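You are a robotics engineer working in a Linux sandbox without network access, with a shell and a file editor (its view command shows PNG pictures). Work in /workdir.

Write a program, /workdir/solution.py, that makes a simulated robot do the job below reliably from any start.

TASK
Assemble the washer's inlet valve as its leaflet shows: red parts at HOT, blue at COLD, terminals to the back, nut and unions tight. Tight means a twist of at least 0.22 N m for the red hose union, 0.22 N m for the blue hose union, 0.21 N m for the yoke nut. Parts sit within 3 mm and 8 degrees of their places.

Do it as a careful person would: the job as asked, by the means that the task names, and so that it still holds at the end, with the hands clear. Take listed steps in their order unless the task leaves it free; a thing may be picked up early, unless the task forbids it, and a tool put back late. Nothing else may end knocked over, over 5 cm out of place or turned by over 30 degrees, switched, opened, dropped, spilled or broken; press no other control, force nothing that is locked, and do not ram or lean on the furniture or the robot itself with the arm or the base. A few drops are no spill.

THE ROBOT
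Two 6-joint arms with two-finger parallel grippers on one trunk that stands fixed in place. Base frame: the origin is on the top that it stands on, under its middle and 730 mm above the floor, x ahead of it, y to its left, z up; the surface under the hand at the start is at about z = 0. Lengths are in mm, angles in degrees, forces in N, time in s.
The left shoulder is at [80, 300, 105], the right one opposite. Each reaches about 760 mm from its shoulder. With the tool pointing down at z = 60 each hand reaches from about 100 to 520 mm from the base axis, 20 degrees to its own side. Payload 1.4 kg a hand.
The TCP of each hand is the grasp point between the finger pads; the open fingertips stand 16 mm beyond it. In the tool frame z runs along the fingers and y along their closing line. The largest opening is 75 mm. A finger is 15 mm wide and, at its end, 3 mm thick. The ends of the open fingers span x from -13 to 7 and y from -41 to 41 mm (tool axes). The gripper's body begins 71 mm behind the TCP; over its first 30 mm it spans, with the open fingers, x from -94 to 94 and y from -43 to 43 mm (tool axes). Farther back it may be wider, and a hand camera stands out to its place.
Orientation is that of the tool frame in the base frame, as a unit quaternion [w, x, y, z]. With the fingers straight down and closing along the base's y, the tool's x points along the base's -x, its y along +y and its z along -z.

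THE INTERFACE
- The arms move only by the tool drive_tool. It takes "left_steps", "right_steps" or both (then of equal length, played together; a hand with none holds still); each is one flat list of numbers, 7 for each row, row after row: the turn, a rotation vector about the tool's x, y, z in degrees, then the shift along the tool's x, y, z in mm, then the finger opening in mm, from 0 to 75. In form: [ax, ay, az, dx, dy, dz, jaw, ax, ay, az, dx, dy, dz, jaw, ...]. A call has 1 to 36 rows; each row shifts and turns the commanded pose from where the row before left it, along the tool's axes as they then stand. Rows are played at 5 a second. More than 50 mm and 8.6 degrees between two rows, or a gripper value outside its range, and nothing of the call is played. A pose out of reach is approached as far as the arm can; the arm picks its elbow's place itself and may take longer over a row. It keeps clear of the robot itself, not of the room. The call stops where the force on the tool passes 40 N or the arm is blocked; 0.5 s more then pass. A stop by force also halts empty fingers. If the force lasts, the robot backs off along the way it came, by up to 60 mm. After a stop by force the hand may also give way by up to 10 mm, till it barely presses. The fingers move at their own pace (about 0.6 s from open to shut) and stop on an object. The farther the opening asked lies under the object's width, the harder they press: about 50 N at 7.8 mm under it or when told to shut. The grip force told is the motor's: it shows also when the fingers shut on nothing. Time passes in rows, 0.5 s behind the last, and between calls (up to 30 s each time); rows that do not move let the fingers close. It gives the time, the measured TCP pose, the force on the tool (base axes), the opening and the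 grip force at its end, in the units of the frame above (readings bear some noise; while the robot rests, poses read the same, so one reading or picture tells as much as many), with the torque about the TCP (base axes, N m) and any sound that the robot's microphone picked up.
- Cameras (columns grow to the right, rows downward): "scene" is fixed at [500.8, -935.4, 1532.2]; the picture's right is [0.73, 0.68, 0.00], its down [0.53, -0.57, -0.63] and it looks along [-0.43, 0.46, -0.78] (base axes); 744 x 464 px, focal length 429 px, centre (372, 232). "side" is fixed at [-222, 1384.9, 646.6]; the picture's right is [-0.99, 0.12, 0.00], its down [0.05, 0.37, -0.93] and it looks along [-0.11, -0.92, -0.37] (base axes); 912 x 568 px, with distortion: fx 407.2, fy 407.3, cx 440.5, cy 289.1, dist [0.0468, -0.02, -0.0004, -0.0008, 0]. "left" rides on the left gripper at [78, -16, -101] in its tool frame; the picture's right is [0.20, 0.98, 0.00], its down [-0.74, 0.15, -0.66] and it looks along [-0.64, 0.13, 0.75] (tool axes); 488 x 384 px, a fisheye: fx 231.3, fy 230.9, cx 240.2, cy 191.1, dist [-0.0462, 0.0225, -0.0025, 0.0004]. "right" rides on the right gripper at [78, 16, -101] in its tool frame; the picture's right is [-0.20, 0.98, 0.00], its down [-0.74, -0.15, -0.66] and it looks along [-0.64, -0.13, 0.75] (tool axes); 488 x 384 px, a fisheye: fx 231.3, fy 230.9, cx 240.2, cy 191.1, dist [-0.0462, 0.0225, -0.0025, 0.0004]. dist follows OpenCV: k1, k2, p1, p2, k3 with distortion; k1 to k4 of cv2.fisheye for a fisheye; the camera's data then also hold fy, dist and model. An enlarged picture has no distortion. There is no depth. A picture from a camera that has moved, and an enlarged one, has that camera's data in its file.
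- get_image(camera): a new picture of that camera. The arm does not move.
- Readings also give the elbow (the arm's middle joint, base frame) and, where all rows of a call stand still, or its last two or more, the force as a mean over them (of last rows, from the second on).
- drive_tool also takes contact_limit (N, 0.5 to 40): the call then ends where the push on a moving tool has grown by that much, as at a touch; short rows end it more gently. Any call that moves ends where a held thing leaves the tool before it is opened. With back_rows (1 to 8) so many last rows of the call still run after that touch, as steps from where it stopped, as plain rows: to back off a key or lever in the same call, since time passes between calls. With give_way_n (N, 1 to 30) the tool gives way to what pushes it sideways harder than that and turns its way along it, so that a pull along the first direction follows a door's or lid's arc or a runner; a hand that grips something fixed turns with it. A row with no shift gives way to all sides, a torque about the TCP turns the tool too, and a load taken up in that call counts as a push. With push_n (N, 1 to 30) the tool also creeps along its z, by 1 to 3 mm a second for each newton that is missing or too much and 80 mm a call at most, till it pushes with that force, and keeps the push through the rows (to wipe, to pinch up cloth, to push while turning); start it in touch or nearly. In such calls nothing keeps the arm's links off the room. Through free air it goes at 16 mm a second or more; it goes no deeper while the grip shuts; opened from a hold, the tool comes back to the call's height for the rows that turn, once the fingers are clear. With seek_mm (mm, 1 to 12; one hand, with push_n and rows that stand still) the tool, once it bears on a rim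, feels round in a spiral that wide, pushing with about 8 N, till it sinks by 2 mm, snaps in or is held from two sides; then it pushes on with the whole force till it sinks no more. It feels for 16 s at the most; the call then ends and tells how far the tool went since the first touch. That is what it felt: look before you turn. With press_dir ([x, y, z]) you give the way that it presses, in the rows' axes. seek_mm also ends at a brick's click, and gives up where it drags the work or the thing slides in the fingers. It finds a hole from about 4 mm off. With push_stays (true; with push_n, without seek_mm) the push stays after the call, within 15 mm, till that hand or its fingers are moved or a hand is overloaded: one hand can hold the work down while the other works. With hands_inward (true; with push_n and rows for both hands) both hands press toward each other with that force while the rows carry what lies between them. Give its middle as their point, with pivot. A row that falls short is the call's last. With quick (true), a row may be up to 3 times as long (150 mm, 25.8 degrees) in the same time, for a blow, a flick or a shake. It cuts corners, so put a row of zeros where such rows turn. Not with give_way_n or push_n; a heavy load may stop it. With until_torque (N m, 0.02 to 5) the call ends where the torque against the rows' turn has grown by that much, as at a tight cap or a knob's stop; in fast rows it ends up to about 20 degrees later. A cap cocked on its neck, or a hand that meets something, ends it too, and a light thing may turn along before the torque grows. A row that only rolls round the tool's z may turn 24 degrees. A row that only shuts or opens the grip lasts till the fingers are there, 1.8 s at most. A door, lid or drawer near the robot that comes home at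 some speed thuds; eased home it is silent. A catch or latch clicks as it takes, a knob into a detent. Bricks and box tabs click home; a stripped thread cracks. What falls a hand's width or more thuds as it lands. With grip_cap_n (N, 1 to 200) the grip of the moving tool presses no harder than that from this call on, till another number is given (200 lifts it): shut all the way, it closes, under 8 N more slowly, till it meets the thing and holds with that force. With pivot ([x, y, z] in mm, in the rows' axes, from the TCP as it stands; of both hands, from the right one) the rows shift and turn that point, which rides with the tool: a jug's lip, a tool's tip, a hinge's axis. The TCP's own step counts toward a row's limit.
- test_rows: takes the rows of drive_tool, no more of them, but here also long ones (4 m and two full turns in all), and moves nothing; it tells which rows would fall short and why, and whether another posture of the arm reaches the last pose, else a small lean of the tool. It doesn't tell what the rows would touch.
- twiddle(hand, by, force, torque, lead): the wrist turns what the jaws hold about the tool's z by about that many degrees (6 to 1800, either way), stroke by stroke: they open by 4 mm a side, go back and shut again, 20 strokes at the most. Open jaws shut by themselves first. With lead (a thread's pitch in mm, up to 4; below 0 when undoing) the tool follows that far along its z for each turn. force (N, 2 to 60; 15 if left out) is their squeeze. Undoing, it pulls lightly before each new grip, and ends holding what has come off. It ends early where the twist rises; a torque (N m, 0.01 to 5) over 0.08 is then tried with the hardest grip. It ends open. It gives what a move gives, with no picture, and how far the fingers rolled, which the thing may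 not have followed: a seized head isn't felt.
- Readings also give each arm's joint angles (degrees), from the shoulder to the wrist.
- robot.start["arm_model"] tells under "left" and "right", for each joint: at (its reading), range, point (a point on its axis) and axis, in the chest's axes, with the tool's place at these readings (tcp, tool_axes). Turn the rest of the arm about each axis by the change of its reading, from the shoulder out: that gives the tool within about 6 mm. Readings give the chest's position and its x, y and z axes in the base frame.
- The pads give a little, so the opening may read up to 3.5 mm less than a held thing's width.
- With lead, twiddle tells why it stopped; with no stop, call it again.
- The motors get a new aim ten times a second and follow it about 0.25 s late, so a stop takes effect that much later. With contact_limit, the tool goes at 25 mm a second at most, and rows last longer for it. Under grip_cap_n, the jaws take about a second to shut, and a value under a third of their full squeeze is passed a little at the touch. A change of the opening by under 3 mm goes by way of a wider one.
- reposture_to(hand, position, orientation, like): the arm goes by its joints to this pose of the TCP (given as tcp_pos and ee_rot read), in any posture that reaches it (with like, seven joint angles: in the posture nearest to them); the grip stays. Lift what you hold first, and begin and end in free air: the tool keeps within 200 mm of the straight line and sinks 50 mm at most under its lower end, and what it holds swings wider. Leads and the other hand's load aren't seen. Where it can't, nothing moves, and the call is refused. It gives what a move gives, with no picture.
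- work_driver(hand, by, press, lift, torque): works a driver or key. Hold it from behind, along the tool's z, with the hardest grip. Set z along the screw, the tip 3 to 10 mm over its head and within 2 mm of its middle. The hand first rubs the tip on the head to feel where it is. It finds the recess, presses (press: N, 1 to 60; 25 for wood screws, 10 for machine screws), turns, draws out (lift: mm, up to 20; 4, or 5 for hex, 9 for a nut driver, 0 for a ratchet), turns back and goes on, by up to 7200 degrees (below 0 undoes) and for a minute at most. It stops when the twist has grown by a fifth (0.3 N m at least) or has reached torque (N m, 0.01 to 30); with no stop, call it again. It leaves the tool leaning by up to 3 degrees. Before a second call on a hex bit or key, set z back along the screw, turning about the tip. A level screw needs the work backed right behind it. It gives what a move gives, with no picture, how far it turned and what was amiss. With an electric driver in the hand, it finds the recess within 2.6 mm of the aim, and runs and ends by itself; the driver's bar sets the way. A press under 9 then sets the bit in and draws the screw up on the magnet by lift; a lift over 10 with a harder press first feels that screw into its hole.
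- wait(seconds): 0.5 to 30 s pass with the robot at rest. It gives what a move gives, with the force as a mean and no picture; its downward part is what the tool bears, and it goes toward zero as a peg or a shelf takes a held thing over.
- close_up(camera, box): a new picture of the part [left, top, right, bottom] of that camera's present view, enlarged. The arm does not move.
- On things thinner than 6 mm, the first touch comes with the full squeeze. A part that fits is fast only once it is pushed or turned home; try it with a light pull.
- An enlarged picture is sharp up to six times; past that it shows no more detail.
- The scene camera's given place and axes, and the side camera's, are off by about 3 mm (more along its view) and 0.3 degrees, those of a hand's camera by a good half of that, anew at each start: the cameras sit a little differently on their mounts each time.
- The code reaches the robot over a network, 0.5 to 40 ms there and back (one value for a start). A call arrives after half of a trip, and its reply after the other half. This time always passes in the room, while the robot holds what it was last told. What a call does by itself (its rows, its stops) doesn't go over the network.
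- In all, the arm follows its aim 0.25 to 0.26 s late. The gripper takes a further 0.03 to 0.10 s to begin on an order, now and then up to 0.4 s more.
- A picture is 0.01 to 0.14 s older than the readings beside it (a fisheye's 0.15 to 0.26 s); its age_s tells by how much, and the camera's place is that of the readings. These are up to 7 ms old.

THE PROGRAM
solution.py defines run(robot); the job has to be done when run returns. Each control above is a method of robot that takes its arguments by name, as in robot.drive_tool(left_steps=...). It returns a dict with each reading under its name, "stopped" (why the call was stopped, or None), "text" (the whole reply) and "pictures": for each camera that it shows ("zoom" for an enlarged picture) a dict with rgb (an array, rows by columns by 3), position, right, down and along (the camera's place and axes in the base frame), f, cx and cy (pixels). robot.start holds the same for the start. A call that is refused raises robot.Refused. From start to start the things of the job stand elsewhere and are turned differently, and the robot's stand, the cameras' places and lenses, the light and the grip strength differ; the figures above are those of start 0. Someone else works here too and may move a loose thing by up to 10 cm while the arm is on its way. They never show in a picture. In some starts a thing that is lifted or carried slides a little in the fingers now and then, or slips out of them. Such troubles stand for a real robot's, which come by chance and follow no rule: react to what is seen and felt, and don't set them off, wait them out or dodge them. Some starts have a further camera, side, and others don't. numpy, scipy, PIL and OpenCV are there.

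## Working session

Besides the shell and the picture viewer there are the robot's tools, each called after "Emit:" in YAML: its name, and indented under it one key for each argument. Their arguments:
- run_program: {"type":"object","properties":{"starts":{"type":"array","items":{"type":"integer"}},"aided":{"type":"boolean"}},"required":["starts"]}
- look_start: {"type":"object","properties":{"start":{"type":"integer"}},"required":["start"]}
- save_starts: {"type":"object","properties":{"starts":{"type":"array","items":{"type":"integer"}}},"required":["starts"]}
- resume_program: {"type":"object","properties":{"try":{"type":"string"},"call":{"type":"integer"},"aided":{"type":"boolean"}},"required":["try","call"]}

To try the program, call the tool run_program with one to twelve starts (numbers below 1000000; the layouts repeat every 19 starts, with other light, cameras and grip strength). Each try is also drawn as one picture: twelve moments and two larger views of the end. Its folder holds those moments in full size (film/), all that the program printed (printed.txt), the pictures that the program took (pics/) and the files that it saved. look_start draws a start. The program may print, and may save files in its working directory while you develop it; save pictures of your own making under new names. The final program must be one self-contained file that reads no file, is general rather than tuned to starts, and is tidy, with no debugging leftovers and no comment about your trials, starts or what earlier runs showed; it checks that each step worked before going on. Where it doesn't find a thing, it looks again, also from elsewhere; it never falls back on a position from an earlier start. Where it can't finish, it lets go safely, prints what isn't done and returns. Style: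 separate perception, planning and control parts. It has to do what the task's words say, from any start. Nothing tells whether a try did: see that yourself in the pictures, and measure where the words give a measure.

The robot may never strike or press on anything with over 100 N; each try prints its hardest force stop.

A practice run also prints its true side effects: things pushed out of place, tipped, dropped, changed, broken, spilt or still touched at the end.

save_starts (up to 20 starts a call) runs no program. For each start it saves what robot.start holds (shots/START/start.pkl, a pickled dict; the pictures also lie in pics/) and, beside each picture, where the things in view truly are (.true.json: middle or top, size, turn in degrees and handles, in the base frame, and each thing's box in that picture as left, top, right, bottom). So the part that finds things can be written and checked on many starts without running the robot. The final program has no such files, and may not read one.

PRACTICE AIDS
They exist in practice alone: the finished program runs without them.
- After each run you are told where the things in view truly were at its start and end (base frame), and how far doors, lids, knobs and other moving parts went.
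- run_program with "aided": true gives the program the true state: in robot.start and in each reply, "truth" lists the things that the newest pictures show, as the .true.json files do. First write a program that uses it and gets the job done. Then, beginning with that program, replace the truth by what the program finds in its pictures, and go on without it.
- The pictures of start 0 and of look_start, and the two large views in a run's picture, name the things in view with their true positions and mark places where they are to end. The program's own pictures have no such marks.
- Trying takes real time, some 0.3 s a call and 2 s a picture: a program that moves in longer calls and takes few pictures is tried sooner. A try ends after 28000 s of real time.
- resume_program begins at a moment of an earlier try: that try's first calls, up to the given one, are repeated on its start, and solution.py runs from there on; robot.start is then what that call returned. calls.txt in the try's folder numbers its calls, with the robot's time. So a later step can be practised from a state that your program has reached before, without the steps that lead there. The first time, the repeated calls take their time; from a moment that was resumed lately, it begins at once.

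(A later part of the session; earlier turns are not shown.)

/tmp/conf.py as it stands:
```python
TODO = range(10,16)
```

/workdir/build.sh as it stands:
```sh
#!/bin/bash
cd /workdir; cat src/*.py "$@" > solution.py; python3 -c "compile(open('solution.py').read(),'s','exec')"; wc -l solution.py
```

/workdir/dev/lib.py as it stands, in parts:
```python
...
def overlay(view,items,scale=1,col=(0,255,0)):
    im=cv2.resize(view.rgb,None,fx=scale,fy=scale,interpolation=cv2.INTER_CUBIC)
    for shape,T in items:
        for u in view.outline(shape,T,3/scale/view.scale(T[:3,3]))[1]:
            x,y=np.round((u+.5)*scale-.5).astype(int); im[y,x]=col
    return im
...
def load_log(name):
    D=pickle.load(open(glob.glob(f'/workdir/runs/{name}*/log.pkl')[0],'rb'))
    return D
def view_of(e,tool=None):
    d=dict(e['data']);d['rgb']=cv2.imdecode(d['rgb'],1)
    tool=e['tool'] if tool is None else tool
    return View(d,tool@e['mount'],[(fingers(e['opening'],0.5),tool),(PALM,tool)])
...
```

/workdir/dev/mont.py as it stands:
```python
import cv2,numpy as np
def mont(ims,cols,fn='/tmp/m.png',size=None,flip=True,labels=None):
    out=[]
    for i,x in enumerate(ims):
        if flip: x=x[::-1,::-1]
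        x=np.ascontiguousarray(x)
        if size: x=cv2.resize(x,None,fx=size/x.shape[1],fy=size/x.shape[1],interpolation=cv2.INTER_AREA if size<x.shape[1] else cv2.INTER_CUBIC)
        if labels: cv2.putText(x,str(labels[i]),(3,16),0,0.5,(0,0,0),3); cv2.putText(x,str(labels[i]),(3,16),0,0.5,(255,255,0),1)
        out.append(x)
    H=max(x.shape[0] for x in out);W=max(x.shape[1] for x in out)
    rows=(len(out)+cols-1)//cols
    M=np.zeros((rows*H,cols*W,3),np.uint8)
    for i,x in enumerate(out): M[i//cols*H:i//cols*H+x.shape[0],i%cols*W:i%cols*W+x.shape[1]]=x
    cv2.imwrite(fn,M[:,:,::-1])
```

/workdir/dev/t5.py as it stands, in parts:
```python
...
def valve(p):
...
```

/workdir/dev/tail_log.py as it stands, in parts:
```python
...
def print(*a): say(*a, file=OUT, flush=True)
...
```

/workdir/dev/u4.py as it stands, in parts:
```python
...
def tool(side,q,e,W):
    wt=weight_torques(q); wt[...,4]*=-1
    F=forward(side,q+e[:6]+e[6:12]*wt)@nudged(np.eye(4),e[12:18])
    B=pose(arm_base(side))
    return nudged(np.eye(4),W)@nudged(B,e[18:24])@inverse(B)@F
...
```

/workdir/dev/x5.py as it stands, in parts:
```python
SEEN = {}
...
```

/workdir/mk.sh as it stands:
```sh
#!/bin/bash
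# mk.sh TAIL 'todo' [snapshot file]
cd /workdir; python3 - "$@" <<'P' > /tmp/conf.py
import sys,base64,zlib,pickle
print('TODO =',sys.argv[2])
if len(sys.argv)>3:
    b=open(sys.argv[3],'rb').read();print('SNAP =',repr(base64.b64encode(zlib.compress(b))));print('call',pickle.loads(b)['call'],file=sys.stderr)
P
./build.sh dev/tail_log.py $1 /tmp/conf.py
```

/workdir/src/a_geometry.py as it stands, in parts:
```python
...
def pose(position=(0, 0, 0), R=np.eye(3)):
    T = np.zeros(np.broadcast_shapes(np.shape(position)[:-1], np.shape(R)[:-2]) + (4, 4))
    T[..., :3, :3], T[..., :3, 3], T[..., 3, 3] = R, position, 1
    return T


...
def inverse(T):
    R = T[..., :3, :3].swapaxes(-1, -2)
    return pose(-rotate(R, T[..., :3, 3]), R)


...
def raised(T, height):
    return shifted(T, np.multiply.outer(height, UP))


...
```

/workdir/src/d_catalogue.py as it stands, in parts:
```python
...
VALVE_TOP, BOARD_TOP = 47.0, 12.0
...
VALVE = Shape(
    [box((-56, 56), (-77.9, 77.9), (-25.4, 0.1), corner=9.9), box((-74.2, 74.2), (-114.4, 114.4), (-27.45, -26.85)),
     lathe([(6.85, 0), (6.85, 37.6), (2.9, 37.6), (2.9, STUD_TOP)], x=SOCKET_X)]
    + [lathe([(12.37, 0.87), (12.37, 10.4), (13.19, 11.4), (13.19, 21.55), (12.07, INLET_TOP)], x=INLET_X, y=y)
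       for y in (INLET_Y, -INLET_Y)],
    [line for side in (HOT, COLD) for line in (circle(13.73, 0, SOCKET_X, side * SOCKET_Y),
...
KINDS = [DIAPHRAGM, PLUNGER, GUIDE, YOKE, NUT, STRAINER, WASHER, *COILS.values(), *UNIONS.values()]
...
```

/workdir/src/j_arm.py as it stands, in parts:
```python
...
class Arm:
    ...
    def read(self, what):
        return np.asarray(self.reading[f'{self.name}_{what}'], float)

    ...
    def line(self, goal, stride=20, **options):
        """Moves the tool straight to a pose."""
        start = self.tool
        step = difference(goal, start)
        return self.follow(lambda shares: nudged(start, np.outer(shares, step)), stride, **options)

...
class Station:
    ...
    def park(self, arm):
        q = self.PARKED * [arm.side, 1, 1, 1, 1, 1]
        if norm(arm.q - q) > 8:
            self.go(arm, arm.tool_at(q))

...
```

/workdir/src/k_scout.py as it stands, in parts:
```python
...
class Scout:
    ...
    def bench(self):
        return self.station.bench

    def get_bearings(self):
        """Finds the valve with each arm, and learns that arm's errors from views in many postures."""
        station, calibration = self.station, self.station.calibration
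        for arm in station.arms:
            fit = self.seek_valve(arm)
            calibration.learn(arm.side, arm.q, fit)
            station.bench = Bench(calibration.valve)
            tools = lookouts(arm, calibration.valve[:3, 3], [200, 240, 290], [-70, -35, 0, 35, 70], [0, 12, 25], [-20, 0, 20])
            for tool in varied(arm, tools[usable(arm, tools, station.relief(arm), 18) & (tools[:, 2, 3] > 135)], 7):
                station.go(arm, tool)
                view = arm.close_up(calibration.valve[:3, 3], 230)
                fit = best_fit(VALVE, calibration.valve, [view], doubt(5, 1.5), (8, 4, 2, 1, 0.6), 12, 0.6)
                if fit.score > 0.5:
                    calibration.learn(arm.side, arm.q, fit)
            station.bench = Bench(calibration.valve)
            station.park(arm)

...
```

```bash
cd /workdir; for s in 4 5 16; do echo "#### $s"; cat runs/021_start$s/out.txt | cut -c1-220; done
```

```text
#### 4
    fit get_bearings valve [0] 0.75 [ 16.89 -11.47 -14.06   3.38   1.32   4.24]
    fit get_bearings valve [0] 0.28 [-1.81 -5.72 16.85  0.74  4.39  9.9 ]
    fit get_bearings valve [1] 0.79 [-1.75 -5.21 -1.03 -0.16  0.13  0.05]
    fit get_bearings valve [2] 0.86 [-1.36 -2.27  0.86 -0.12 -0.01 -0.25]
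    fit get_bearings valve [3] 0.82 [ 1.   -0.57  0.66 -0.11 -0.13 -0.22]
    fit get_bearings valve [4] 0.72 [-1.06 -1.4   1.76 -0.28 -0.2  -0.17]
    fit get_bearings valve [5] 0.74 [ 0.82  1.03  0.95  0.14 -0.12  0.09]
    fit get_bearings valve [6] 0.61 [-1.37  0.48 -0.05  0.03 -0.09 -0.09]
    fit get_bearings valve [7] 0.74 [ 0.08  0.31 -0.75  0.11 -0.01  0.21]
    fit get_bearings valve [8] 0.75 [-7.07 -4.34 20.08  5.07 -3.17  4.29]
    fit get_bearings valve [9] 0.78 [-2.13  2.67 -1.51  0.2  -0.1   0.1 ]
    fit get_bearings valve [10] 0.82 [-3.27 -0.19 -7.54  0.21  0.85 -0.15]
    fit get_bearings valve [11] 0.69 [ 0.23 -0.94 -1.97  0.07 -0.27  0.35]
    fit get_bearings valve [12] 0.7 [-1.18  0.39  0.02  0.25 -0.46  0.18]
    fit get_bearings valve [13] 0.67 [-1.42 -0.29  0.47  0.05  0.15  0.04]
    fit get_bearings valve [14] 0.81 [-0.53  0.67  0.35  0.01 -0.1  -0.15]
    fit get_bearings valve [15] 0.76 [-0.04  0.88 -0.06 -0.04  0.13  0.07]
bearings call 34 t 45.0 real 53 cpu 8 pics 16
survey call 98 t 93.4 real 119 cpu 15 pics 64 16
Traceback (most recent call last):
  File "solution.py", line 1617, in run
    try: experiment(Spy(robot))
         ~~~~~~~~~~^^^^^^^^^^^^
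  File "solution.py", line 1604, in experiment
    v = SEEN['valve body']; W = bench.valve @ inverse(pose([v['centre'][0] - 3., v['centre'][1], VALVE_TOP]))
        ~~~~^^^^^^^^^^^^^^
KeyError: 'valve body'

end call 98 t 93.4 real 119 cpu 15 pics 64
#### 5
    fit get_bearings valve [0] 0.19 [ 8.1  -8.69  1.89  2.64  2.42  2.03]
    fit get_bearings valve [0] 0.23 [ 14.79 -11.27   0.67   1.24  -6.25  -9.17]
    fit get_bearings valve [0] 0.29 [ 18.28 -10.36  -0.58   1.15  -2.63 -11.9 ]
    fit get_bearings valve [0] 0.82 [ 22.24  -7.42  -2.29   0.51   1.39 -15.28]
    fit get_bearings valve [0] 0.44 [ 21.19  -3.91  -1.28   0.75   0.33 -15.78]
    fit get_bearings valve [0] 0.85 [ 8.96 -2.02 -2.31  0.68  1.32  1.33]
    fit get_bearings valve [0] 0.21 [20.22 -5.22 -3.99 -6.96 13.29 -3.37]
    fit get_bearings valve [0] 0.24 [ 15.15 -12.35   2.28  -5.34  -2.53   0.11]
    fit get_bearings valve [0] 0.27 [16.8   5.85 -8.25 -2.78 13.09  2.06]
    fit get_bearings valve [1] 0.8 [-1.54 -0.83 -0.7   0.12  0.01 -0.18]
    fit get_bearings valve [2] 0.84 [-1.18 -1.57 -1.96  0.2  -0.03 -0.37]
    fit get_bearings valve [3] 0.76 [ 1.68  0.74 -0.02 -0.15 -0.06  0.14]
    fit get_bearings valve [4] 0.7 [-0.22 -0.98 -0.19  0.02 -0.1  -0.23]
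    fit get_bearings valve [5] 0.75 [ 2.13 -0.58  2.38 -0.38 -0.79  0.08]
    fit get_bearings valve [6] 0.86 [ 0.73  0.47  1.01 -0.21 -0.39  0.13]
    fit get_bearings valve [7] 0.84 [-1.24 -1.24 -0.24 -0.22  0.15 -0.13]
    fit get_bearings valve [8] 0.76 [ 3.62  4.86  2.45 -0.59 -0.11  1.2 ]
    fit get_bearings valve [9] 0.75 [ 0.52 -0.62 -1.25 -0.01  0.04 -0.06]
    fit get_bearings valve [10] 0.72 [-0.9   1.26  0.73 -0.   -0.09  0.19]
    fit get_bearings valve [11] 0.7 [-0.7  -0.01  0.23 -0.07 -0.16  0.22]
    fit get_bearings valve [12] 0.65 [-1.63  1.71 -1.02  0.06  0.01  0.23]
    fit get_bearings valve [13] 0.82 [-1.41  2.57  1.45  0.37  0.15  0.17]
    fit get_bearings valve [14] 0.76 [-1.44  2.76  1.58  0.48  0.23 -0.04]
    fit get_bearings valve [15] 0.83 [ 0.79 -0.26  0.58 -0.18 -0.05 -0.25]
bearings call 34 t 47.7 real 56 cpu 12 pics 16
survey call 92 t 86.4 real 112 cpu 18 pics 59 18
16
== strainer at HOT left True lean 15 stroke 0.0 [-33.  11. 104.  52.  -0.  -2.] call 92 t 86.4 real 112 cpu 18 pics 59
    fit pick strainer [59] 0.35 [ 6.7   4.74 -4.49  0.1  -0.47 -0.17]
TROUBLE it is not where it was
== strainer at COLD left True lean 10 stroke 0.0 [-44.  28.  80.  63.   1.   1.] call 97 t 93.8 real 117 cpu 18 pics 60
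    fit pick strainer [60] 0.33 [-0.24 -1.16  0.49 -2.84 -1.49  2.01]
TROUBLE it is not where it was
== washer at HOT left True lean 10 stroke 0.0 [-33.  15.  95.  61.   0.  -2.] call 101 t 100.1 real 122 cpu 19 pics 61
    fit pick hose washer [61] 0.73 [-1.87  1.17  3.4   0.15  0.43  0.37]
    fit pick hose washer [62] 0.66 [-0.34  0.35 -0.36 -0.01  0.12  0.28]
     line pick [-0.44  0.27 -0.14 -0.08 -0.34  0.07] F [ 0.7 -0.2  1.8] M [ 0.01  0.08 -0.05] w 53.0 ff 0.2
     shut F [0.4 0.  0.4] M [ 0.    0.   -0.03] w 24.0 ff 6.5
    fit check_load hose washer [63] 0.56 [ 0.16 -0.26 -0.22 -0.24  0.92  0.01]
    fit insert valve [64] 0.74 [-0.64 -0.17  1.2   0.19 -0.06 -0.13]
    fit insert valve [65] 0.71 [-0.19  0.69  0.08  0.06  0.04  0.07]
    fit insert hose washer [64, 65] 0.74 [-0.21  0.07  0.12  0.12  0.45  0.  ]
     line insert [-0.11 -0.11 -1.76  0.09  0.26 -0.23] F [ 2.2 -2.   1.3] M [ 0.    0.   -0.04] w 24.0 ff 5.8
      [114] stopped: touch
     line insert [-0.52  0.12  7.91 -0.2  -0.37 -0.25] F [-3.7  2.3 -1.4] M [-0.02 -0.01  0.  ] w 24.1 ff 6.0
    fit insert valve [66] 0.73 [ 0.21  0.07 -0.15  0.11 -0.04 -0.  ]
    fit insert valve [67] 0.73 [ 0.15 -0.28  0.33 -0.08 -0.06  0.  ]
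    fit insert hose washer [66, 67] 0.62 [ 2.02 -0.68 -0.13 -0.31 -0.74  0.  ]
    TRUE [('hose washer', [341.0, 114.0, 73.0], -138.0, 0, [71.0, 75.0])]
    fit seated valve [68] 0.74 [ 0.07  0.2  -0.17  0.01 -0.05  0.01]
    fit seated valve [69] 0.71 [ 0.13  0.31  0.07 -0.   -0.08 -0.  ]
    fit seated hose washer [68, 69] 0.57 [ 1.74 -0.52  0.3  -0.43 -1.64 -0.05]
   seated at [   1.74   -0.52    0.3     1.2    -1.54 -105.03]
    TRUE [('hose washer', [341.0, 114.0, 72.0], -138.0, 0, [70.0, 74.0]), ('valve body', [372.0, 70.0, 60.0], -90.0, 0, [12.0, 109.0])]
== washer at COLD right True lean 15 stroke 0.0 [49. 31. 73. 62.  1.  4.] call 120 t 118.2 real 148 cpu 20 pics 70
    fit pick hose washer [70] 0.75 [-2.39  0.08  2.35 -0.15  0.37  0.27]
    fit pick hose washer [71] 0.69 [-0.28  0.74 -0.1   0.12  0.02  0.42]
     line pick [ 0.64  0.75  0.13 -0.13 -0.25  0.13] F [-0.2 -1.   1.3] M [ 0.    0.04 -0.01] w 52.7 ff 0.0
     line pick [ 0.22 -0.05 -0.05 -0.04 -0.44 -0.03] F [-1.9 -1.3 -0.7] M [-0.03  0.01  0.04] w 52.7 ff 0.1
     shut F [-0.8  0.2 -0.6] M [0.   0.03 0.02] w 24.0 ff 6.1
    fit check_load hose washer [72] 0.52 [0.43 1.02 0.36 1.59 1.69 0.01]
    fit insert valve [73] 0.77 [-0.06  2.19 -0.63  0.28  0.25  0.26]
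    fit insert valve [74] 0.65 [ 0.16  0.78  0.34  0.21 -0.1  -0.02]
    fit insert hose washer [73, 74] 0.72 [-0.04 -0.03 -0.05  0.24  0.31 -0.01]
     line insert [-0.54  0.67 -0.21 -0.1  -0.02 -0.08] F [0.7 0.3 1.7] M [-0.02  0.06 -0.03] w 24.0 ff 6.5
     line insert [-0.11 -0.23 -0.63 -0.29  0.16 -0.13] F [ 0.2 -0.5  0.7] M [-0.01  0.01  0.01] w 24.0 ff 5.9
      [136] stopped: touch
     line insert [-0.11 -0.35  8.01  0.    0.02 -0.06] F [1.1 0.6 0.3] M [-0.01  0.04 -0.02] w 24.0 ff 5.0
    fit insert valve [75] 0.78 [-0.12  0.24  0.31  0.06 -0.02  0.05]
    fit insert valve [76] 0.6 [ 0.49 -0.16 -0.03  0.04  0.08 -0.01]
    fit insert hose washer [75, 76] 0.67 [ 1.67  1.12 -1.28  0.11 -0.48  0.01]
    TRUE [('hose washer', [341.0, 114.0, 72.0], -138.0, 0, [70.0, 74.0]), ('hose washer', [340.0, 26.0, 72.0], -100.0, 0, [70.0, 74.0])]
    fit seated valve [77] 0.78 [ 0.1   0.08 -0.15 -0.02  0.05 -0.01]
    fit seated valve [78] 0.61 [ 0.24 -0.36  0.14  0.03 -0.   -0.06]
    fit seated hose washer [77, 78] 0.66 [ 1.47  1.45  0.35  0.41 -1.16 -0.11]
   seated at [  1.47   1.45   0.35   0.97  -0.84 -59.92]
    TRUE [('hose washer', [341.0, 114.0, 72.0], -138.0, 0, [70.0, 74.0]), ('hose washer', [340.0, 26.0, 72.0], -100.0, 0, [70.0, 74.0])]
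== hose union at HOT left True lean 25 stroke 120 [-38.  10. 104.  58. -23. -66.] call 142 t 139.6 real 172 cpu 22 pics 79
    fit pick red hose union [79] 0.37 [ 0.21 -1.32  2.03 -0.27 -0.07  2.11]
TROUBLE it is not where it was
Traceback (most recent call last):
  File "solution.py", line 1610, in experiment
    try: install(hands, STEPS[i])
         ~~~~~~~^^^^^^^^^^^^^^^^^
  File "solution.py", line 1584, in install
    hands.pick(part, tr)
    ~~~~~~~~~~^^^^^^^^^^
  File "solution.py", line 1522, in wrapped
    r = method(self, *a, **k)
  File "solution.py", line 1385, in pick
    raise Trouble('it is not where it was')
<run_path>.Trouble: it is not where it was

During handling of the above exception, another exception occurred:

Traceback (most recent call last):
  File "solution.py", line 1617, in run
    try: experiment(Spy(robot))
         ~~~~~~~~~~^^^^^^^^^^^^
  File "solution.py", line 1615, in experiment
    arm.line(raised(arm.tool, max(0, 140 - arm.tool[2, 3])))
    ~~~~~~~~^^^^^^^^^^^^^^^^^^^^^^^^^^^^^^^^^^^^^^^^^^^^^^^^
  File "solution.py", line 1522, in wrapped
    r = method(self, *a, **k)
  File "solution.py", line 1165, in line
    return self.follow(lambda shares: nudged(start, np.outer(shares, step)), stride, **options)
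           ~~~~~~~~~~~^^^^^^^^^^^^^^^^^^^^^^^^^^^^^^^^^^^^^^^^^^^^^^^^^^^^^^^^^^^^^^^^^^^^^^^^^
  File "solution.py", line 1158, in follow
    raise Trouble('a move is out of reach')
<run_path>.Trouble: a move is out of reach

end call 145 t 148.7 real 178 cpu 22 pics 80
#### 16
    fit get_bearings valve [0] 0.79 [ 6.14 -2.06  0.94 -2.53  1.36 -0.73]
    fit get_bearings valve [0] 0.39 [ -5.28 -10.94  16.98  -3.7    5.12   5.39]
    fit get_bearings valve [1] 0.77 [-0.79 -1.69 -0.42  0.26  0.03 -0.24]
    fit get_bearings valve [2] 0.84 [-0.93 -0.45 -2.15 -0.34  0.26  0.46]
    fit get_bearings valve [3] 0.84 [-0.57 -0.11  0.75 -0.26 -0.41 -0.19]
    fit get_bearings valve [4] 0.84 [0.57 2.03 0.42 0.09 0.13 0.07]
    fit get_bearings valve [5] 0.73 [ 1.08  1.52 -0.36  0.12 -0.15  0.06]
    fit get_bearings valve [6] 0.68 [-0.6   0.3   0.62 -0.01  0.26 -0.08]
    fit get_bearings valve [7] 0.69 [-0.72 -1.61 -0.56 -0.28 -0.03 -0.42]
    fit get_bearings valve [8] 0.66 [4.66 3.27 3.49 0.49 0.84 3.12]
    fit get_bearings valve [9] 0.68 [ 0.06 -0.47 -2.23 -0.07  0.27 -0.08]
    fit get_bearings valve [10] 0.61 [-1.13  2.33  1.05  0.45 -0.31  0.38]
    fit get_bearings valve [11] 0.6 [ 1.32  0.09  1.61  0.01 -0.52  0.05]
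    fit get_bearings valve [12] 0.58 [-0.29  0.41 -0.6   0.01 -0.22  0.12]
    fit get_bearings valve [13] 0.75 [-0.28  1.6   0.64  0.31 -0.08  0.06]
    fit get_bearings valve [14] 0.72 [-0.08  1.    0.55  0.39  0.09 -0.05]
    fit get_bearings valve [15] 0.72 [ 0.84 -0.2   1.16  0.04 -0.05 -0.25]
bearings call 34 t 45.2 real 53 cpu 8 pics 16
survey call 100 t 91.0 real 118 cpu 15 pics 65 18
16
== strainer at HOT left True lean 10 stroke 0.0 [-35.  30.  78.  62.   1.  -7.] call 100 t 91.0 real 118 cpu 15 pics 65
    fit pick strainer [65] 0.4 [ 1.06  3.2   0.59  0.52 -1.41  1.14]
    fit pick strainer [66] 0.34 [ 0.33  1.   -1.08  0.12 -0.3   0.13]
TROUBLE it is not where it was
== strainer at COLD right True lean 15 stroke 0.0 [39. 32. 75. 59. -2. -5.] call 107 t 101.6 real 126 cpu 16 pics 67
    fit pick strainer [67] 0.25 [ 3.98 -0.26 -6.05  0.04 -0.35  1.79]
TROUBLE it is not where it was
== washer at HOT left True lean 10 stroke 0.0 [-35.  29.  75.  65.   1.  -7.] call 112 t 107.6 real 133 cpu 16 pics 68
    fit pick hose washer [68] 0.7 [-1.66  2.22  2.56  0.34  0.6   0.16]
    fit pick hose washer [69] 0.64 [-0.13  0.67 -0.57 -0.15  0.09  0.11]
     line pick [ 0.63 -0.15  1.26  0.15 -0.24  0.05] F [-0.3  0.3  1.9] M [0.   0.04 0.02] w 53.5 ff 0.0
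     line pick [ 0.2   0.84  0.86  0.14 -0.12  0.27] F [-0.3 -0.6  1.2] M [-0.02 -0.01  0.  ] w 53.5 ff 0.0
     line pick [ 0.19  1.24  0.07  0.17 -0.    0.04] F [-0.7 -0.6 -1.2] M [ 0.01  0.02 -0.03] w 53.5 ff 0.0
     line pick [ 0.24 -0.55  0.36  0.18 -0.14 -0.19] F [-1.5  2.1  0.3] M [ 0.    0.04 -0.01] w 53.5 ff 0.1
     shut F [ 0.2 -0.9  0.3] M [-0.02  0.01 -0.03] w 24.1 ff 6.2
    fit check_load hose washer [70] 0.53 [ 0.21 -0.24  0.59 -1.4   0.05  0.  ]
    fit insert valve [71] 0.63 [ 0.03 -2.83 -1.16 -0.27  0.02 -0.05]
    fit insert valve [72] 0.68 [ 0.49  1.39 -0.24  0.05 -0.25  0.09]
    fit insert hose washer [71, 72] 0.68 [-0.19  0.03  0.13 -0.01  0.27  0.  ]
     line insert [-0.52  0.83 -3.42  0.37 -0.07  0.07] F [ 2.8 -2.3  2.2] M [0.06 0.06 0.08] w 24.1 ff 6.3
     line insert [ 1.58 -0.27  0.94  0.05 -0.45 -0.05] F [-3.9  1.6 -1.1] M [-0.03  0.    0.02] w 24.1 ff 6.1
     line insert [ 0.58  0.34  0.26  0.26 -0.04  0.06] F [ 3.2 -2.5  3.8] M [ 0.08 -0.01 -0.02] w 24.1 ff 6.0
     line insert [ 0.18 -0.15  1.12 -0.07 -0.08 -0.32] F [-0.6  0.   4. ] M [ 0.09 -0.02 -0.04] w 24.1 ff 6.3
      [132] stopped: touch
     line insert [ 0.27  0.45  8.61 -0.2  -0.15 -0.32] F [-2.5  2.4 -0.6] M [-0.01 -0.01  0.02] w 24.1 ff 5.5
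    fit insert valve [73] 0.63 [-0.14 -0.15 -0.03 -0.03  0.   -0.03]
    fit insert valve [74] 0.67 [-0.28  0.12  0.14 -0.02  0.11  0.02]
    fit insert hose washer [73, 74] 0.59 [-0.05  0.05  0.39  0.2   0.66  0.  ]
     line insert [ 1.06 -1.86 -0.41 -0.14  0.2  -0.12] F [-3.5  2.5 -1. ] M [ 0.02 -0.02 -0.01] w 24.1 ff 6.2
     line insert [-1.36  1.57 -1.27  0.14  0.49  0.15] F [ 3.9 -3.5  1.4] M [-0.02  0.01 -0.02] w 24.1 ff 5.5
     line insert [-0.47  0.38 -0.48  0.04  0.04  0.01] F [ 3.6 -2.3  1.4] M [ 0.02  0.02 -0.01] w 24.1 ff 6.1
     line insert [-0.08  0.29  0.7  -0.09 -0.04  0.01] F [ 2.4 -1.1  1.3] M [ 0.02  0.05 -0.06] w 24.1 ff 5.6
      [139] stopped: touch
     line insert [ 1.41 -1.17  8.69 -0.29 -0.35 -0.02] F [-4.3  2.5 -1.4] M [-0.01 -0.03 -0.02] w 24.1 ff 6.2
    fit insert valve [75] 0.64 [ 0.01  0.04 -0.06 -0.01 -0.01  0.02]
    fit insert valve [76] 0.68 [-0.22 -1.49  0.1  -0.08 -0.12 -0.12]
    fit insert hose washer [75, 76] 0.64 [ 1.24 -0.38 -1.27 -0.13 -0.67  0.06]
    TRUE [('hose washer', [393.0, 64.0, 73.0], -104.0, 1, [70.0, 75.0])]
    fit seated valve [77] 0.65 [-0.03 -0.15  0.04  0.    0.04 -0.01]
    fit seated valve [78] 0.65 [ 0.37  0.81  0.31 -0.08 -0.05  0.09]
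    fit seated hose washer [77, 78] 0.59 [ 3.97 -0.7   0.26  0.08 -1.48  0.45]
   seated at [  3.97  -0.7    0.26   1.04  -1.2  -74.58]
    TRUE [('hose washer', [393.0, 64.0, 72.0], -103.0, 0, [70.0, 74.0]), ('valve body', [422.0, 20.0, 60.0], -90.0, 0, [12.0, 109.0])]
== washer at COLD right True lean 15 stroke 0.0 [39. 31. 73. 62. -2. -5.] call 145 t 135.8 real 168 cpu 18 pics 79
    fit pick hose washer [79] 0.7 [-3.6  -1.61  2.13 -0.49  0.57 -0.1 ]
    fit pick hose washer [80] 0.63 [ 0.07 -0.5  -0.02  0.13 -0.16  0.25]
     line pick [ 0.87 -0.87 -0.05 -0.3   0.15 -0.09] F [-1.1  0.2  0.4] M [-0.03  0.03 -0.03] w 52.8 ff 0.1
     line pick [-0.14 -0.5  -1.26 -0.11  0.23  0.04] F [2.4 1.  0.1] M [-0.04  0.01  0.02] w 52.8 ff 0.1
     line pick [-0.75 -0.09 -0.74 -0.03 -0.24  0.05] F [2.2 1.3 0.2] M [-0.03  0.   -0.01] w 52.8 ff 0.0
     line pick [-0.25  0.41 -0.04  0.17 -0.15  0.07] F [-1.5 -0.3  0. ] M [-0.04  0.    0.  ] w 52.8 ff 0.0
     shut F [ 0.1 -0.1  1.2] M [0.01 0.05 0.  ] w 24.1 ff 6.8
    fit check_load hose washer [81] 0.43 [ 0.78  1.25  0.13  0.39  2.02 -0.01]
    fit insert valve [82] 0.74 [-0.72  2.47 -2.03  0.23  0.25 -0.14]
    fit insert valve [83] 0.61 [-0.38 -0.96 -0.11  0.08 -0.14 -0.05]
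    fit insert hose washer [82, 83] 0.68 [ 1.63  1.15 -1.73  0.93 -0.97 -0.  ]
     line insert [ 0.98 -0.19 -1.25 -0.21 -0.12 -0.22] F [1.2 0.6 1.3] M [-0.01  0.06  0.  ] w 24.1 ff 6.3
     line insert [ 0.38 -1.27 -1.94  0.01 -0.03 -0.3 ] F [3.7 3.2 1.3] M [-0.06 -0.01  0.01] w 24.1 ff 6.5
     line insert [ 1.07  0.68  1.85  0.13 -0.11 -0.03] F [1.8 0.3 1.4] M [-0.01  0.07  0.  ] w 24.1 ff 6.9
     line insert [-0.85 -0.21 -0.56 -0.01 -0.05 -0.04] F [4.5 2.8 4.1] M [0.   0.03 0.  ] w 24.1 ff 6.9
      [165] stopped: touch
     line insert [-0.36 -0.62  5.86  0.07 -0.26 -0.05] F [ 0.2 -0.8  0.8] M [-0.02  0.01  0.  ] w 24.1 ff 7.3
    TRUE [('hose washer', [393.0, 64.0, 72.0], -103.0, 0, [70.0, 74.0]), ('hose washer', [390.0, -24.0, 85.0], -99.0, 1, [82.0, 87.0])]
    fit seated valve [84] 0.76 [ 0.05  0.   -0.21 -0.03  0.05 -0.03]
    fit seated valve [85] 0.57 [-0.49  0.87  0.51  0.12 -0.06  0.1 ]
    fit seated hose washer [84, 85] 0.67 [ 0.52 -0.75  0.2   0.07 -0.91  0.  ]
   seated at [  0.52  -0.75   0.2    0.54  -0.79 -59.92]
    TRUE [('hose washer', [393.0, 64.0, 72.0], -103.0, 0, [70.0, 74.0]), ('hose washer', [389.0, -26.0, 72.0], -100.0, 0, [70.0, 74.0]), ('valve body', [422.0, 20.0, 60.0], -90.0, 0, [12.0, 109.0])]
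== hose union at HOT left True lean 30 stroke 120 [-42.  22.  89.  58. -26. -71.] call 169 t 160.5 real 197 cpu 19 pics 86
    fit pick red hose union [86] 0.36 [-2.83 -1.83  0.76  0.41  0.33  0.1 ]
TROUBLE it is not where it was
Traceback (most recent call last):
  File "solution.py", line 1610, in experiment
    try: install(hands, STEPS[i])
         ~~~~~~~^^^^^^^^^^^^^^^^^
  File "solution.py", line 1584, in install
    hands.pick(part, tr)
    ~~~~~~~~~~^^^^^^^^^^
  File "solution.py", line 1522, in wrapped
    r = method(self, *a, **k)
  File "solution.py", line 1385, in pick
    raise Trouble('it is not where it was')
<run_path>.Trouble: it is not where it was

During handling of the above exception, another exception occurred:

Traceback (most recent call last):
  File "solution.py", line 1617, in run
    try: experiment(Spy(robot))
         ~~~~~~~~~~^^^^^^^^^^^^
  File "solution.py", line 1615, in experiment
    arm.line(raised(arm.tool, max(0, 140 - arm.tool[2, 3])))
    ~~~~~~~~^^^^^^^^^^^^^^^^^^^^^^^^^^^^^^^^^^^^^^^^^^^^^^^^
  File "solution.py", line 1522, in wrapped
    r = method(self, *a, **k)
  File "solution.py", line 1165, in line
    return self.follow(lambda shares: nudged(start, np.outer(shares, step)), stride, **options)
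           ~~~~~~~~~~~^^^^^^^^^^^^^^^^^^^^^^^^^^^^^^^^^^^^^^^^^^^^^^^^^^^^^^^^^^^^^^^^^^^^^^^^^
  File "solution.py", line 1158, in follow
    raise Trouble('a move is out of reach')
<run_path>.Trouble: a move is out of reach

end call 172 t 168.7 real 203 cpu 20 pics 87
```

```bash
cd /workdir/dev && cat > show.py <<'E'
from lib import *
# show.py run first:last|i,j,k [cols size nofit]
D=load_log(sys.argv[1]);L=D['log']
if len(sys.argv)==2:
    print(' '.join(f"{i}:{e['tag']}"+('/'+e['thing']['name'].split()[-1][:5] if e.get('thing') else '/'+e['fits'][-1][0].split()[-1][:5] if e.get('fits') else '') for i,e in enumerate(L)));sys.exit()
idx=[]
for a in sys.argv[2].split(','):
    idx+=list(range(*map(int,a.split(':')))) if ':' in a else [int(a)]
SH={k.name:k.shape for k in KINDS};SH['valve']=VALVE
ims=[]
for i in idx:
    e=L[i];v=view_of(e);items=[]
    if len(sys.argv)<6:
        for n,T,cam,*_ in e.get('fits',[])[-2:]:
            items.append((SH[n],v.camera@inverse(cam)@T))
    ims.append(overlay(v,items))
mont(ims,int(sys.argv[3]) if len(sys.argv)>3 else 4,size=int(sys.argv[4]) if len(sys.argv)>4 else 400,labels=[f"{i} {L[i]['tag']}" for i in idx])
E
export OMP_NUM_THREADS=1 OPENBLAS_NUM_THREADS=1; python3 show.py 021_start16; python3 show.py 021_start16 65,66,67,86,75,76,77,78 4 488
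```

```text
0:get_bearings/valve 1:get_bearings/valve 2:get_bearings/valve 3:get_bearings/valve 4:get_bearings/valve 5:get_bearings/valve 6:get_bearings/valve 7:get_bearings/valve 8:get_bearings/valve 9:get_bearings/valve 10:get_bearings/valve 11:get_bearings/valve 12:get_bearings/valve 13:get_bearings/valve 14:get_bearings/valve 15:get_bearings/valve 16:survey 17:zoom/diaph 18:zoom/guide 19:zoom/washe 20:survey 21:zoom/union 22:survey 23:zoom/strai 24:survey 25:zoom/plung 26:zoom/coil 27:zoom/yoke 28:survey 29:survey 30:survey 31:survey 32:survey 33:zoom/nut 34:survey 35:survey 36:survey 37:survey 38:survey 39:survey 40:survey 41:survey 42:survey 43:survey 44:zoom/coil 45:zoom/strai 46:zoom/washe 47:zoom/union 48:survey 49:zoom/diaph 50:zoom/plung 51:zoom/guide 52:survey 53:survey 54:survey 55:survey 56:survey 57:survey 58:survey 59:survey 60:survey 61:survey 62:survey 63:survey 64:survey 65:pick/strai 66:pick/strai 67:pick/strai 68:pick/washe 69:pick/washe 70:check_load/washe 71:insert/washe 72:insert/washe 73:insert/washe 74:insert/washe 75:insert/washe 76:insert/washe 77:seated/washe 78:seated/washe 79:pick/washe 80:pick/washe 81:check_load/washe 82:insert/washe 83:insert/washe 84:seated/washe 85:seated/washe 86:pick/union
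```

View /tmp/m.png

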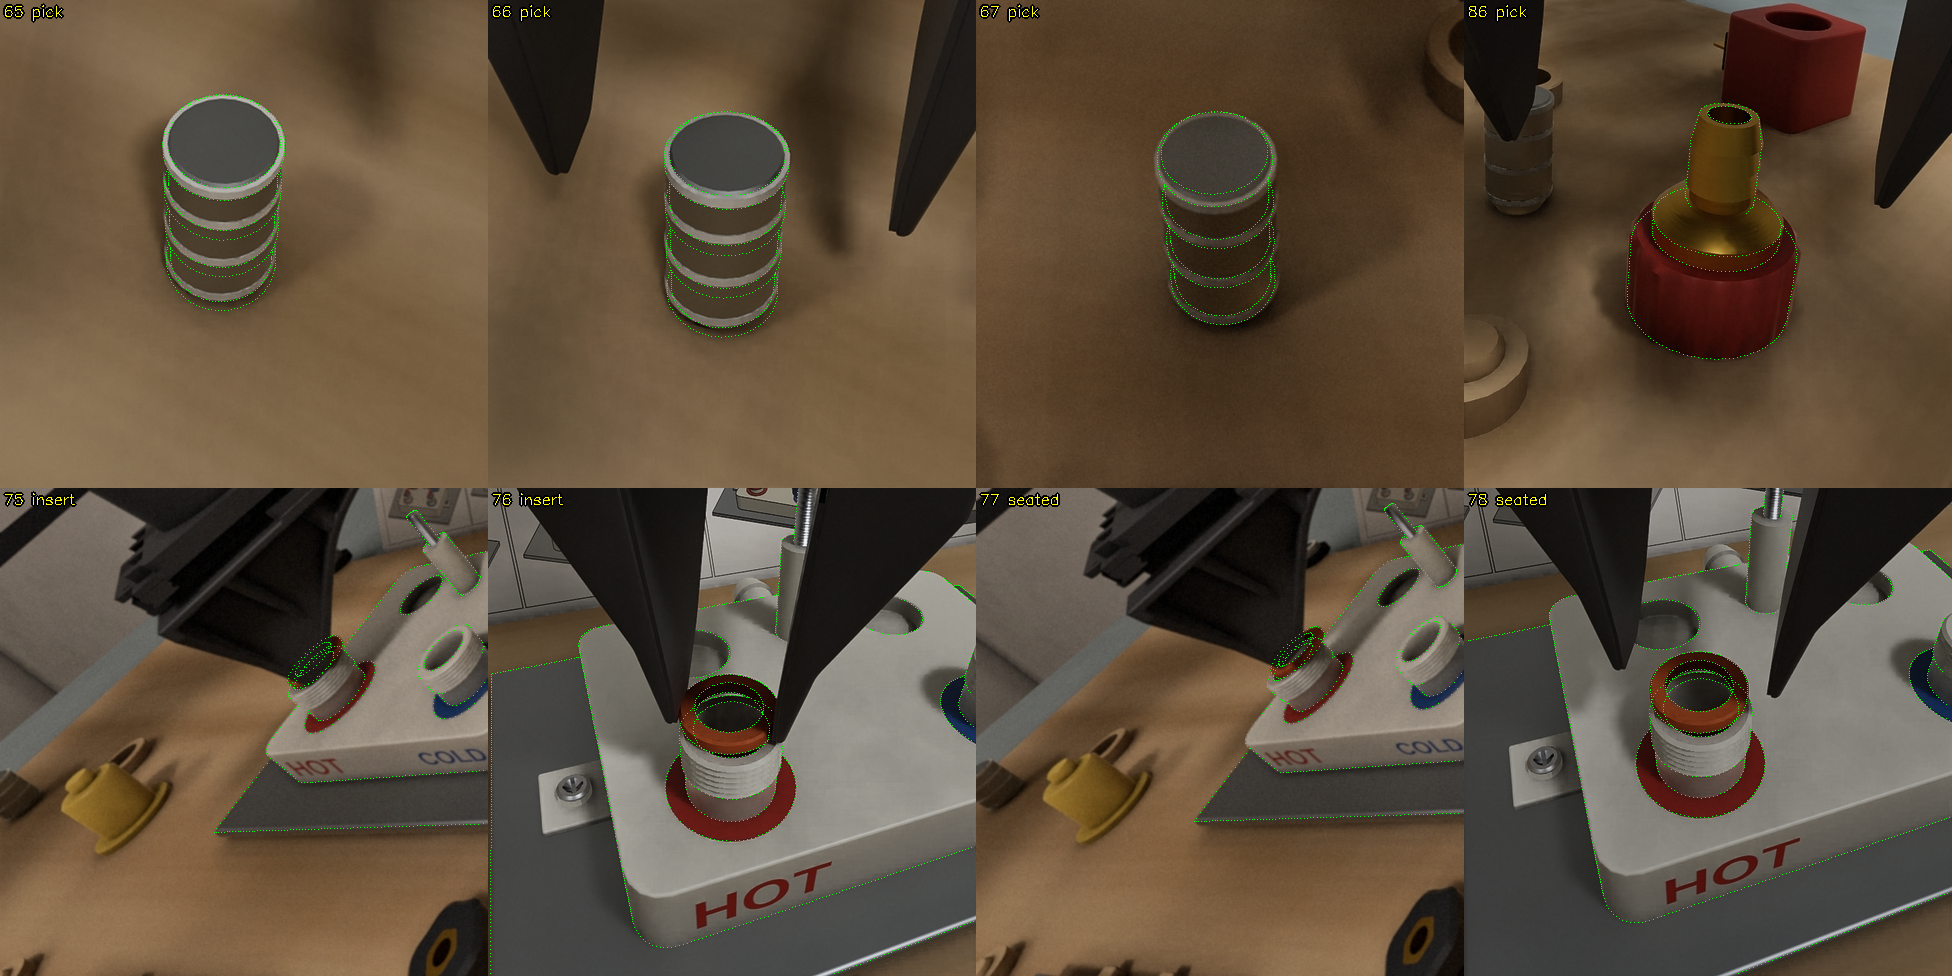

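```bash
cd /workdir && python3 - <<'E'
s=open('dev/x5.py').read()
s=s.replace("v = SEEN['valve body']; W = bench.valve @ inverse(pose([v['centre'][0] - 3., v['centre'][1], VALVE_TOP]))",
"vx, vy = bench.valve[:2, 3]; v = SEEN.get('valve body', dict(centre=[372 + 50 * round((vx - 369) / 50), 20 + 50 * round((vy - 20) / 50)])); W = bench.valve @ inverse(pose([v['centre'][0] - 3., v['centre'][1], VALVE_TOP]))")
s=s.replace("arm.line(raised(arm.tool, max(0, 140 - arm.tool[2, 3])))","station.park(arm)")
open('dev/x5.py','w').write(s)
E
./mk.sh dev/x5.py '[]'; cat dev/u4.py
```

```text
1620 solution.py
from pm import *
D=load_log('011_start5');obs=pickle.load(open('/tmp/obs5.pkl','rb'))
obs=[o for o in obs if o[4]>.4]
S=D['sightings']
sides,qs,seen,weights=map(np.array,zip(*S))
def tool(side,q,e,W):
    wt=weight_torques(q); wt[...,4]*=-1
    F=forward(side,q+e[:6]+e[6:12]*wt)@nudged(np.eye(4),e[12:18])
    B=pose(arm_base(side))
    return nudged(np.eye(4),W)@nudged(B,e[18:24])@inverse(B)@F
base=np.r_[1,1,1.5,2.5,2.5,2,.01,.1,.15,.5,.7,.01,.7,.7,.7,.3,.3,.3,np.full(6,.001)]
US=np.r_[np.zeros(6),0,0,0,.5,1,0,np.zeros(12)]
kinds=sorted({o[1] for o in obs})
SC=dict(zip(kinds,np.array([0,-.5,-.6,1.2,0,-.1,2.1,.4,1.1])/100))
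os_=np.array([o[0]['side'] for o in obs]);oq=np.array([o[0]['q'] for o in obs]);op=np.array([apply(o[0]['mount'],o[3][:3,3]*(1+SC[o[1]])) for o in obs]);ot=np.array([truth_pose(o[2])[:3,3] for o in obs])
def run(spread,ws,name,use=slice(None),vz=2):
    keep=np.zeros(len(S),bool);keep[use]=True
    def res(x,show=False):
        V=pose(x[:3],turn('z',x[3]));E={1:x[4:28],-1:x[28:52]};W=x[52:58]
        out=[W/ws]
        for s in E:
            m=(sides==s)&keep
            out.append((E[s]-US)/spread)
            off=difference(tool(s,qs[m],E[s],W)@seen[m],V)
            if show: print('valve rms',s,off.std(0))
            out.append((weights[m]@off[...,None]).ravel())
        if show:
            P=np.array([apply(tool(s,q,E[s],W),p) for s,q,p in zip(os_,oq,op)])
            d=apply(inverse(V),P)+[368.6,70,46]-ot
            print('parts err mean',d.mean(0),'rms',np.sqrt((d**2).mean(0)),'max',np.abs(d).max(0))
        out.append([(x[2]-46)/vz,x[3]/20])
        return np.concatenate(out)
    x0=np.r_[372,70,47,0,US,US,np.zeros(6)]
    r=least_squares(res,x0,loss='soft_l1',f_scale=2)
    print('==',name,'cost',round(r.cost,1),'valve',r.x[:4],'W',r.x[52:]);res(r.x,True)
    for a in (r.x[4:28],r.x[28:52]): print(a[:6],a[6:12],a[12:18],a[18:])
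t=np.full(6,1e-3)
run(base,t,'no tilt')
t[3:5]=1
run(base,t,'common tilt')
s=base.copy();s[18:]=[1.5,1.5,1.5,.3,.3,.01]
run(s,t,'common + own')
first=[i for i in range(len(S)) if i<16]
run(base,t,'common tilt, first 16',first)
```

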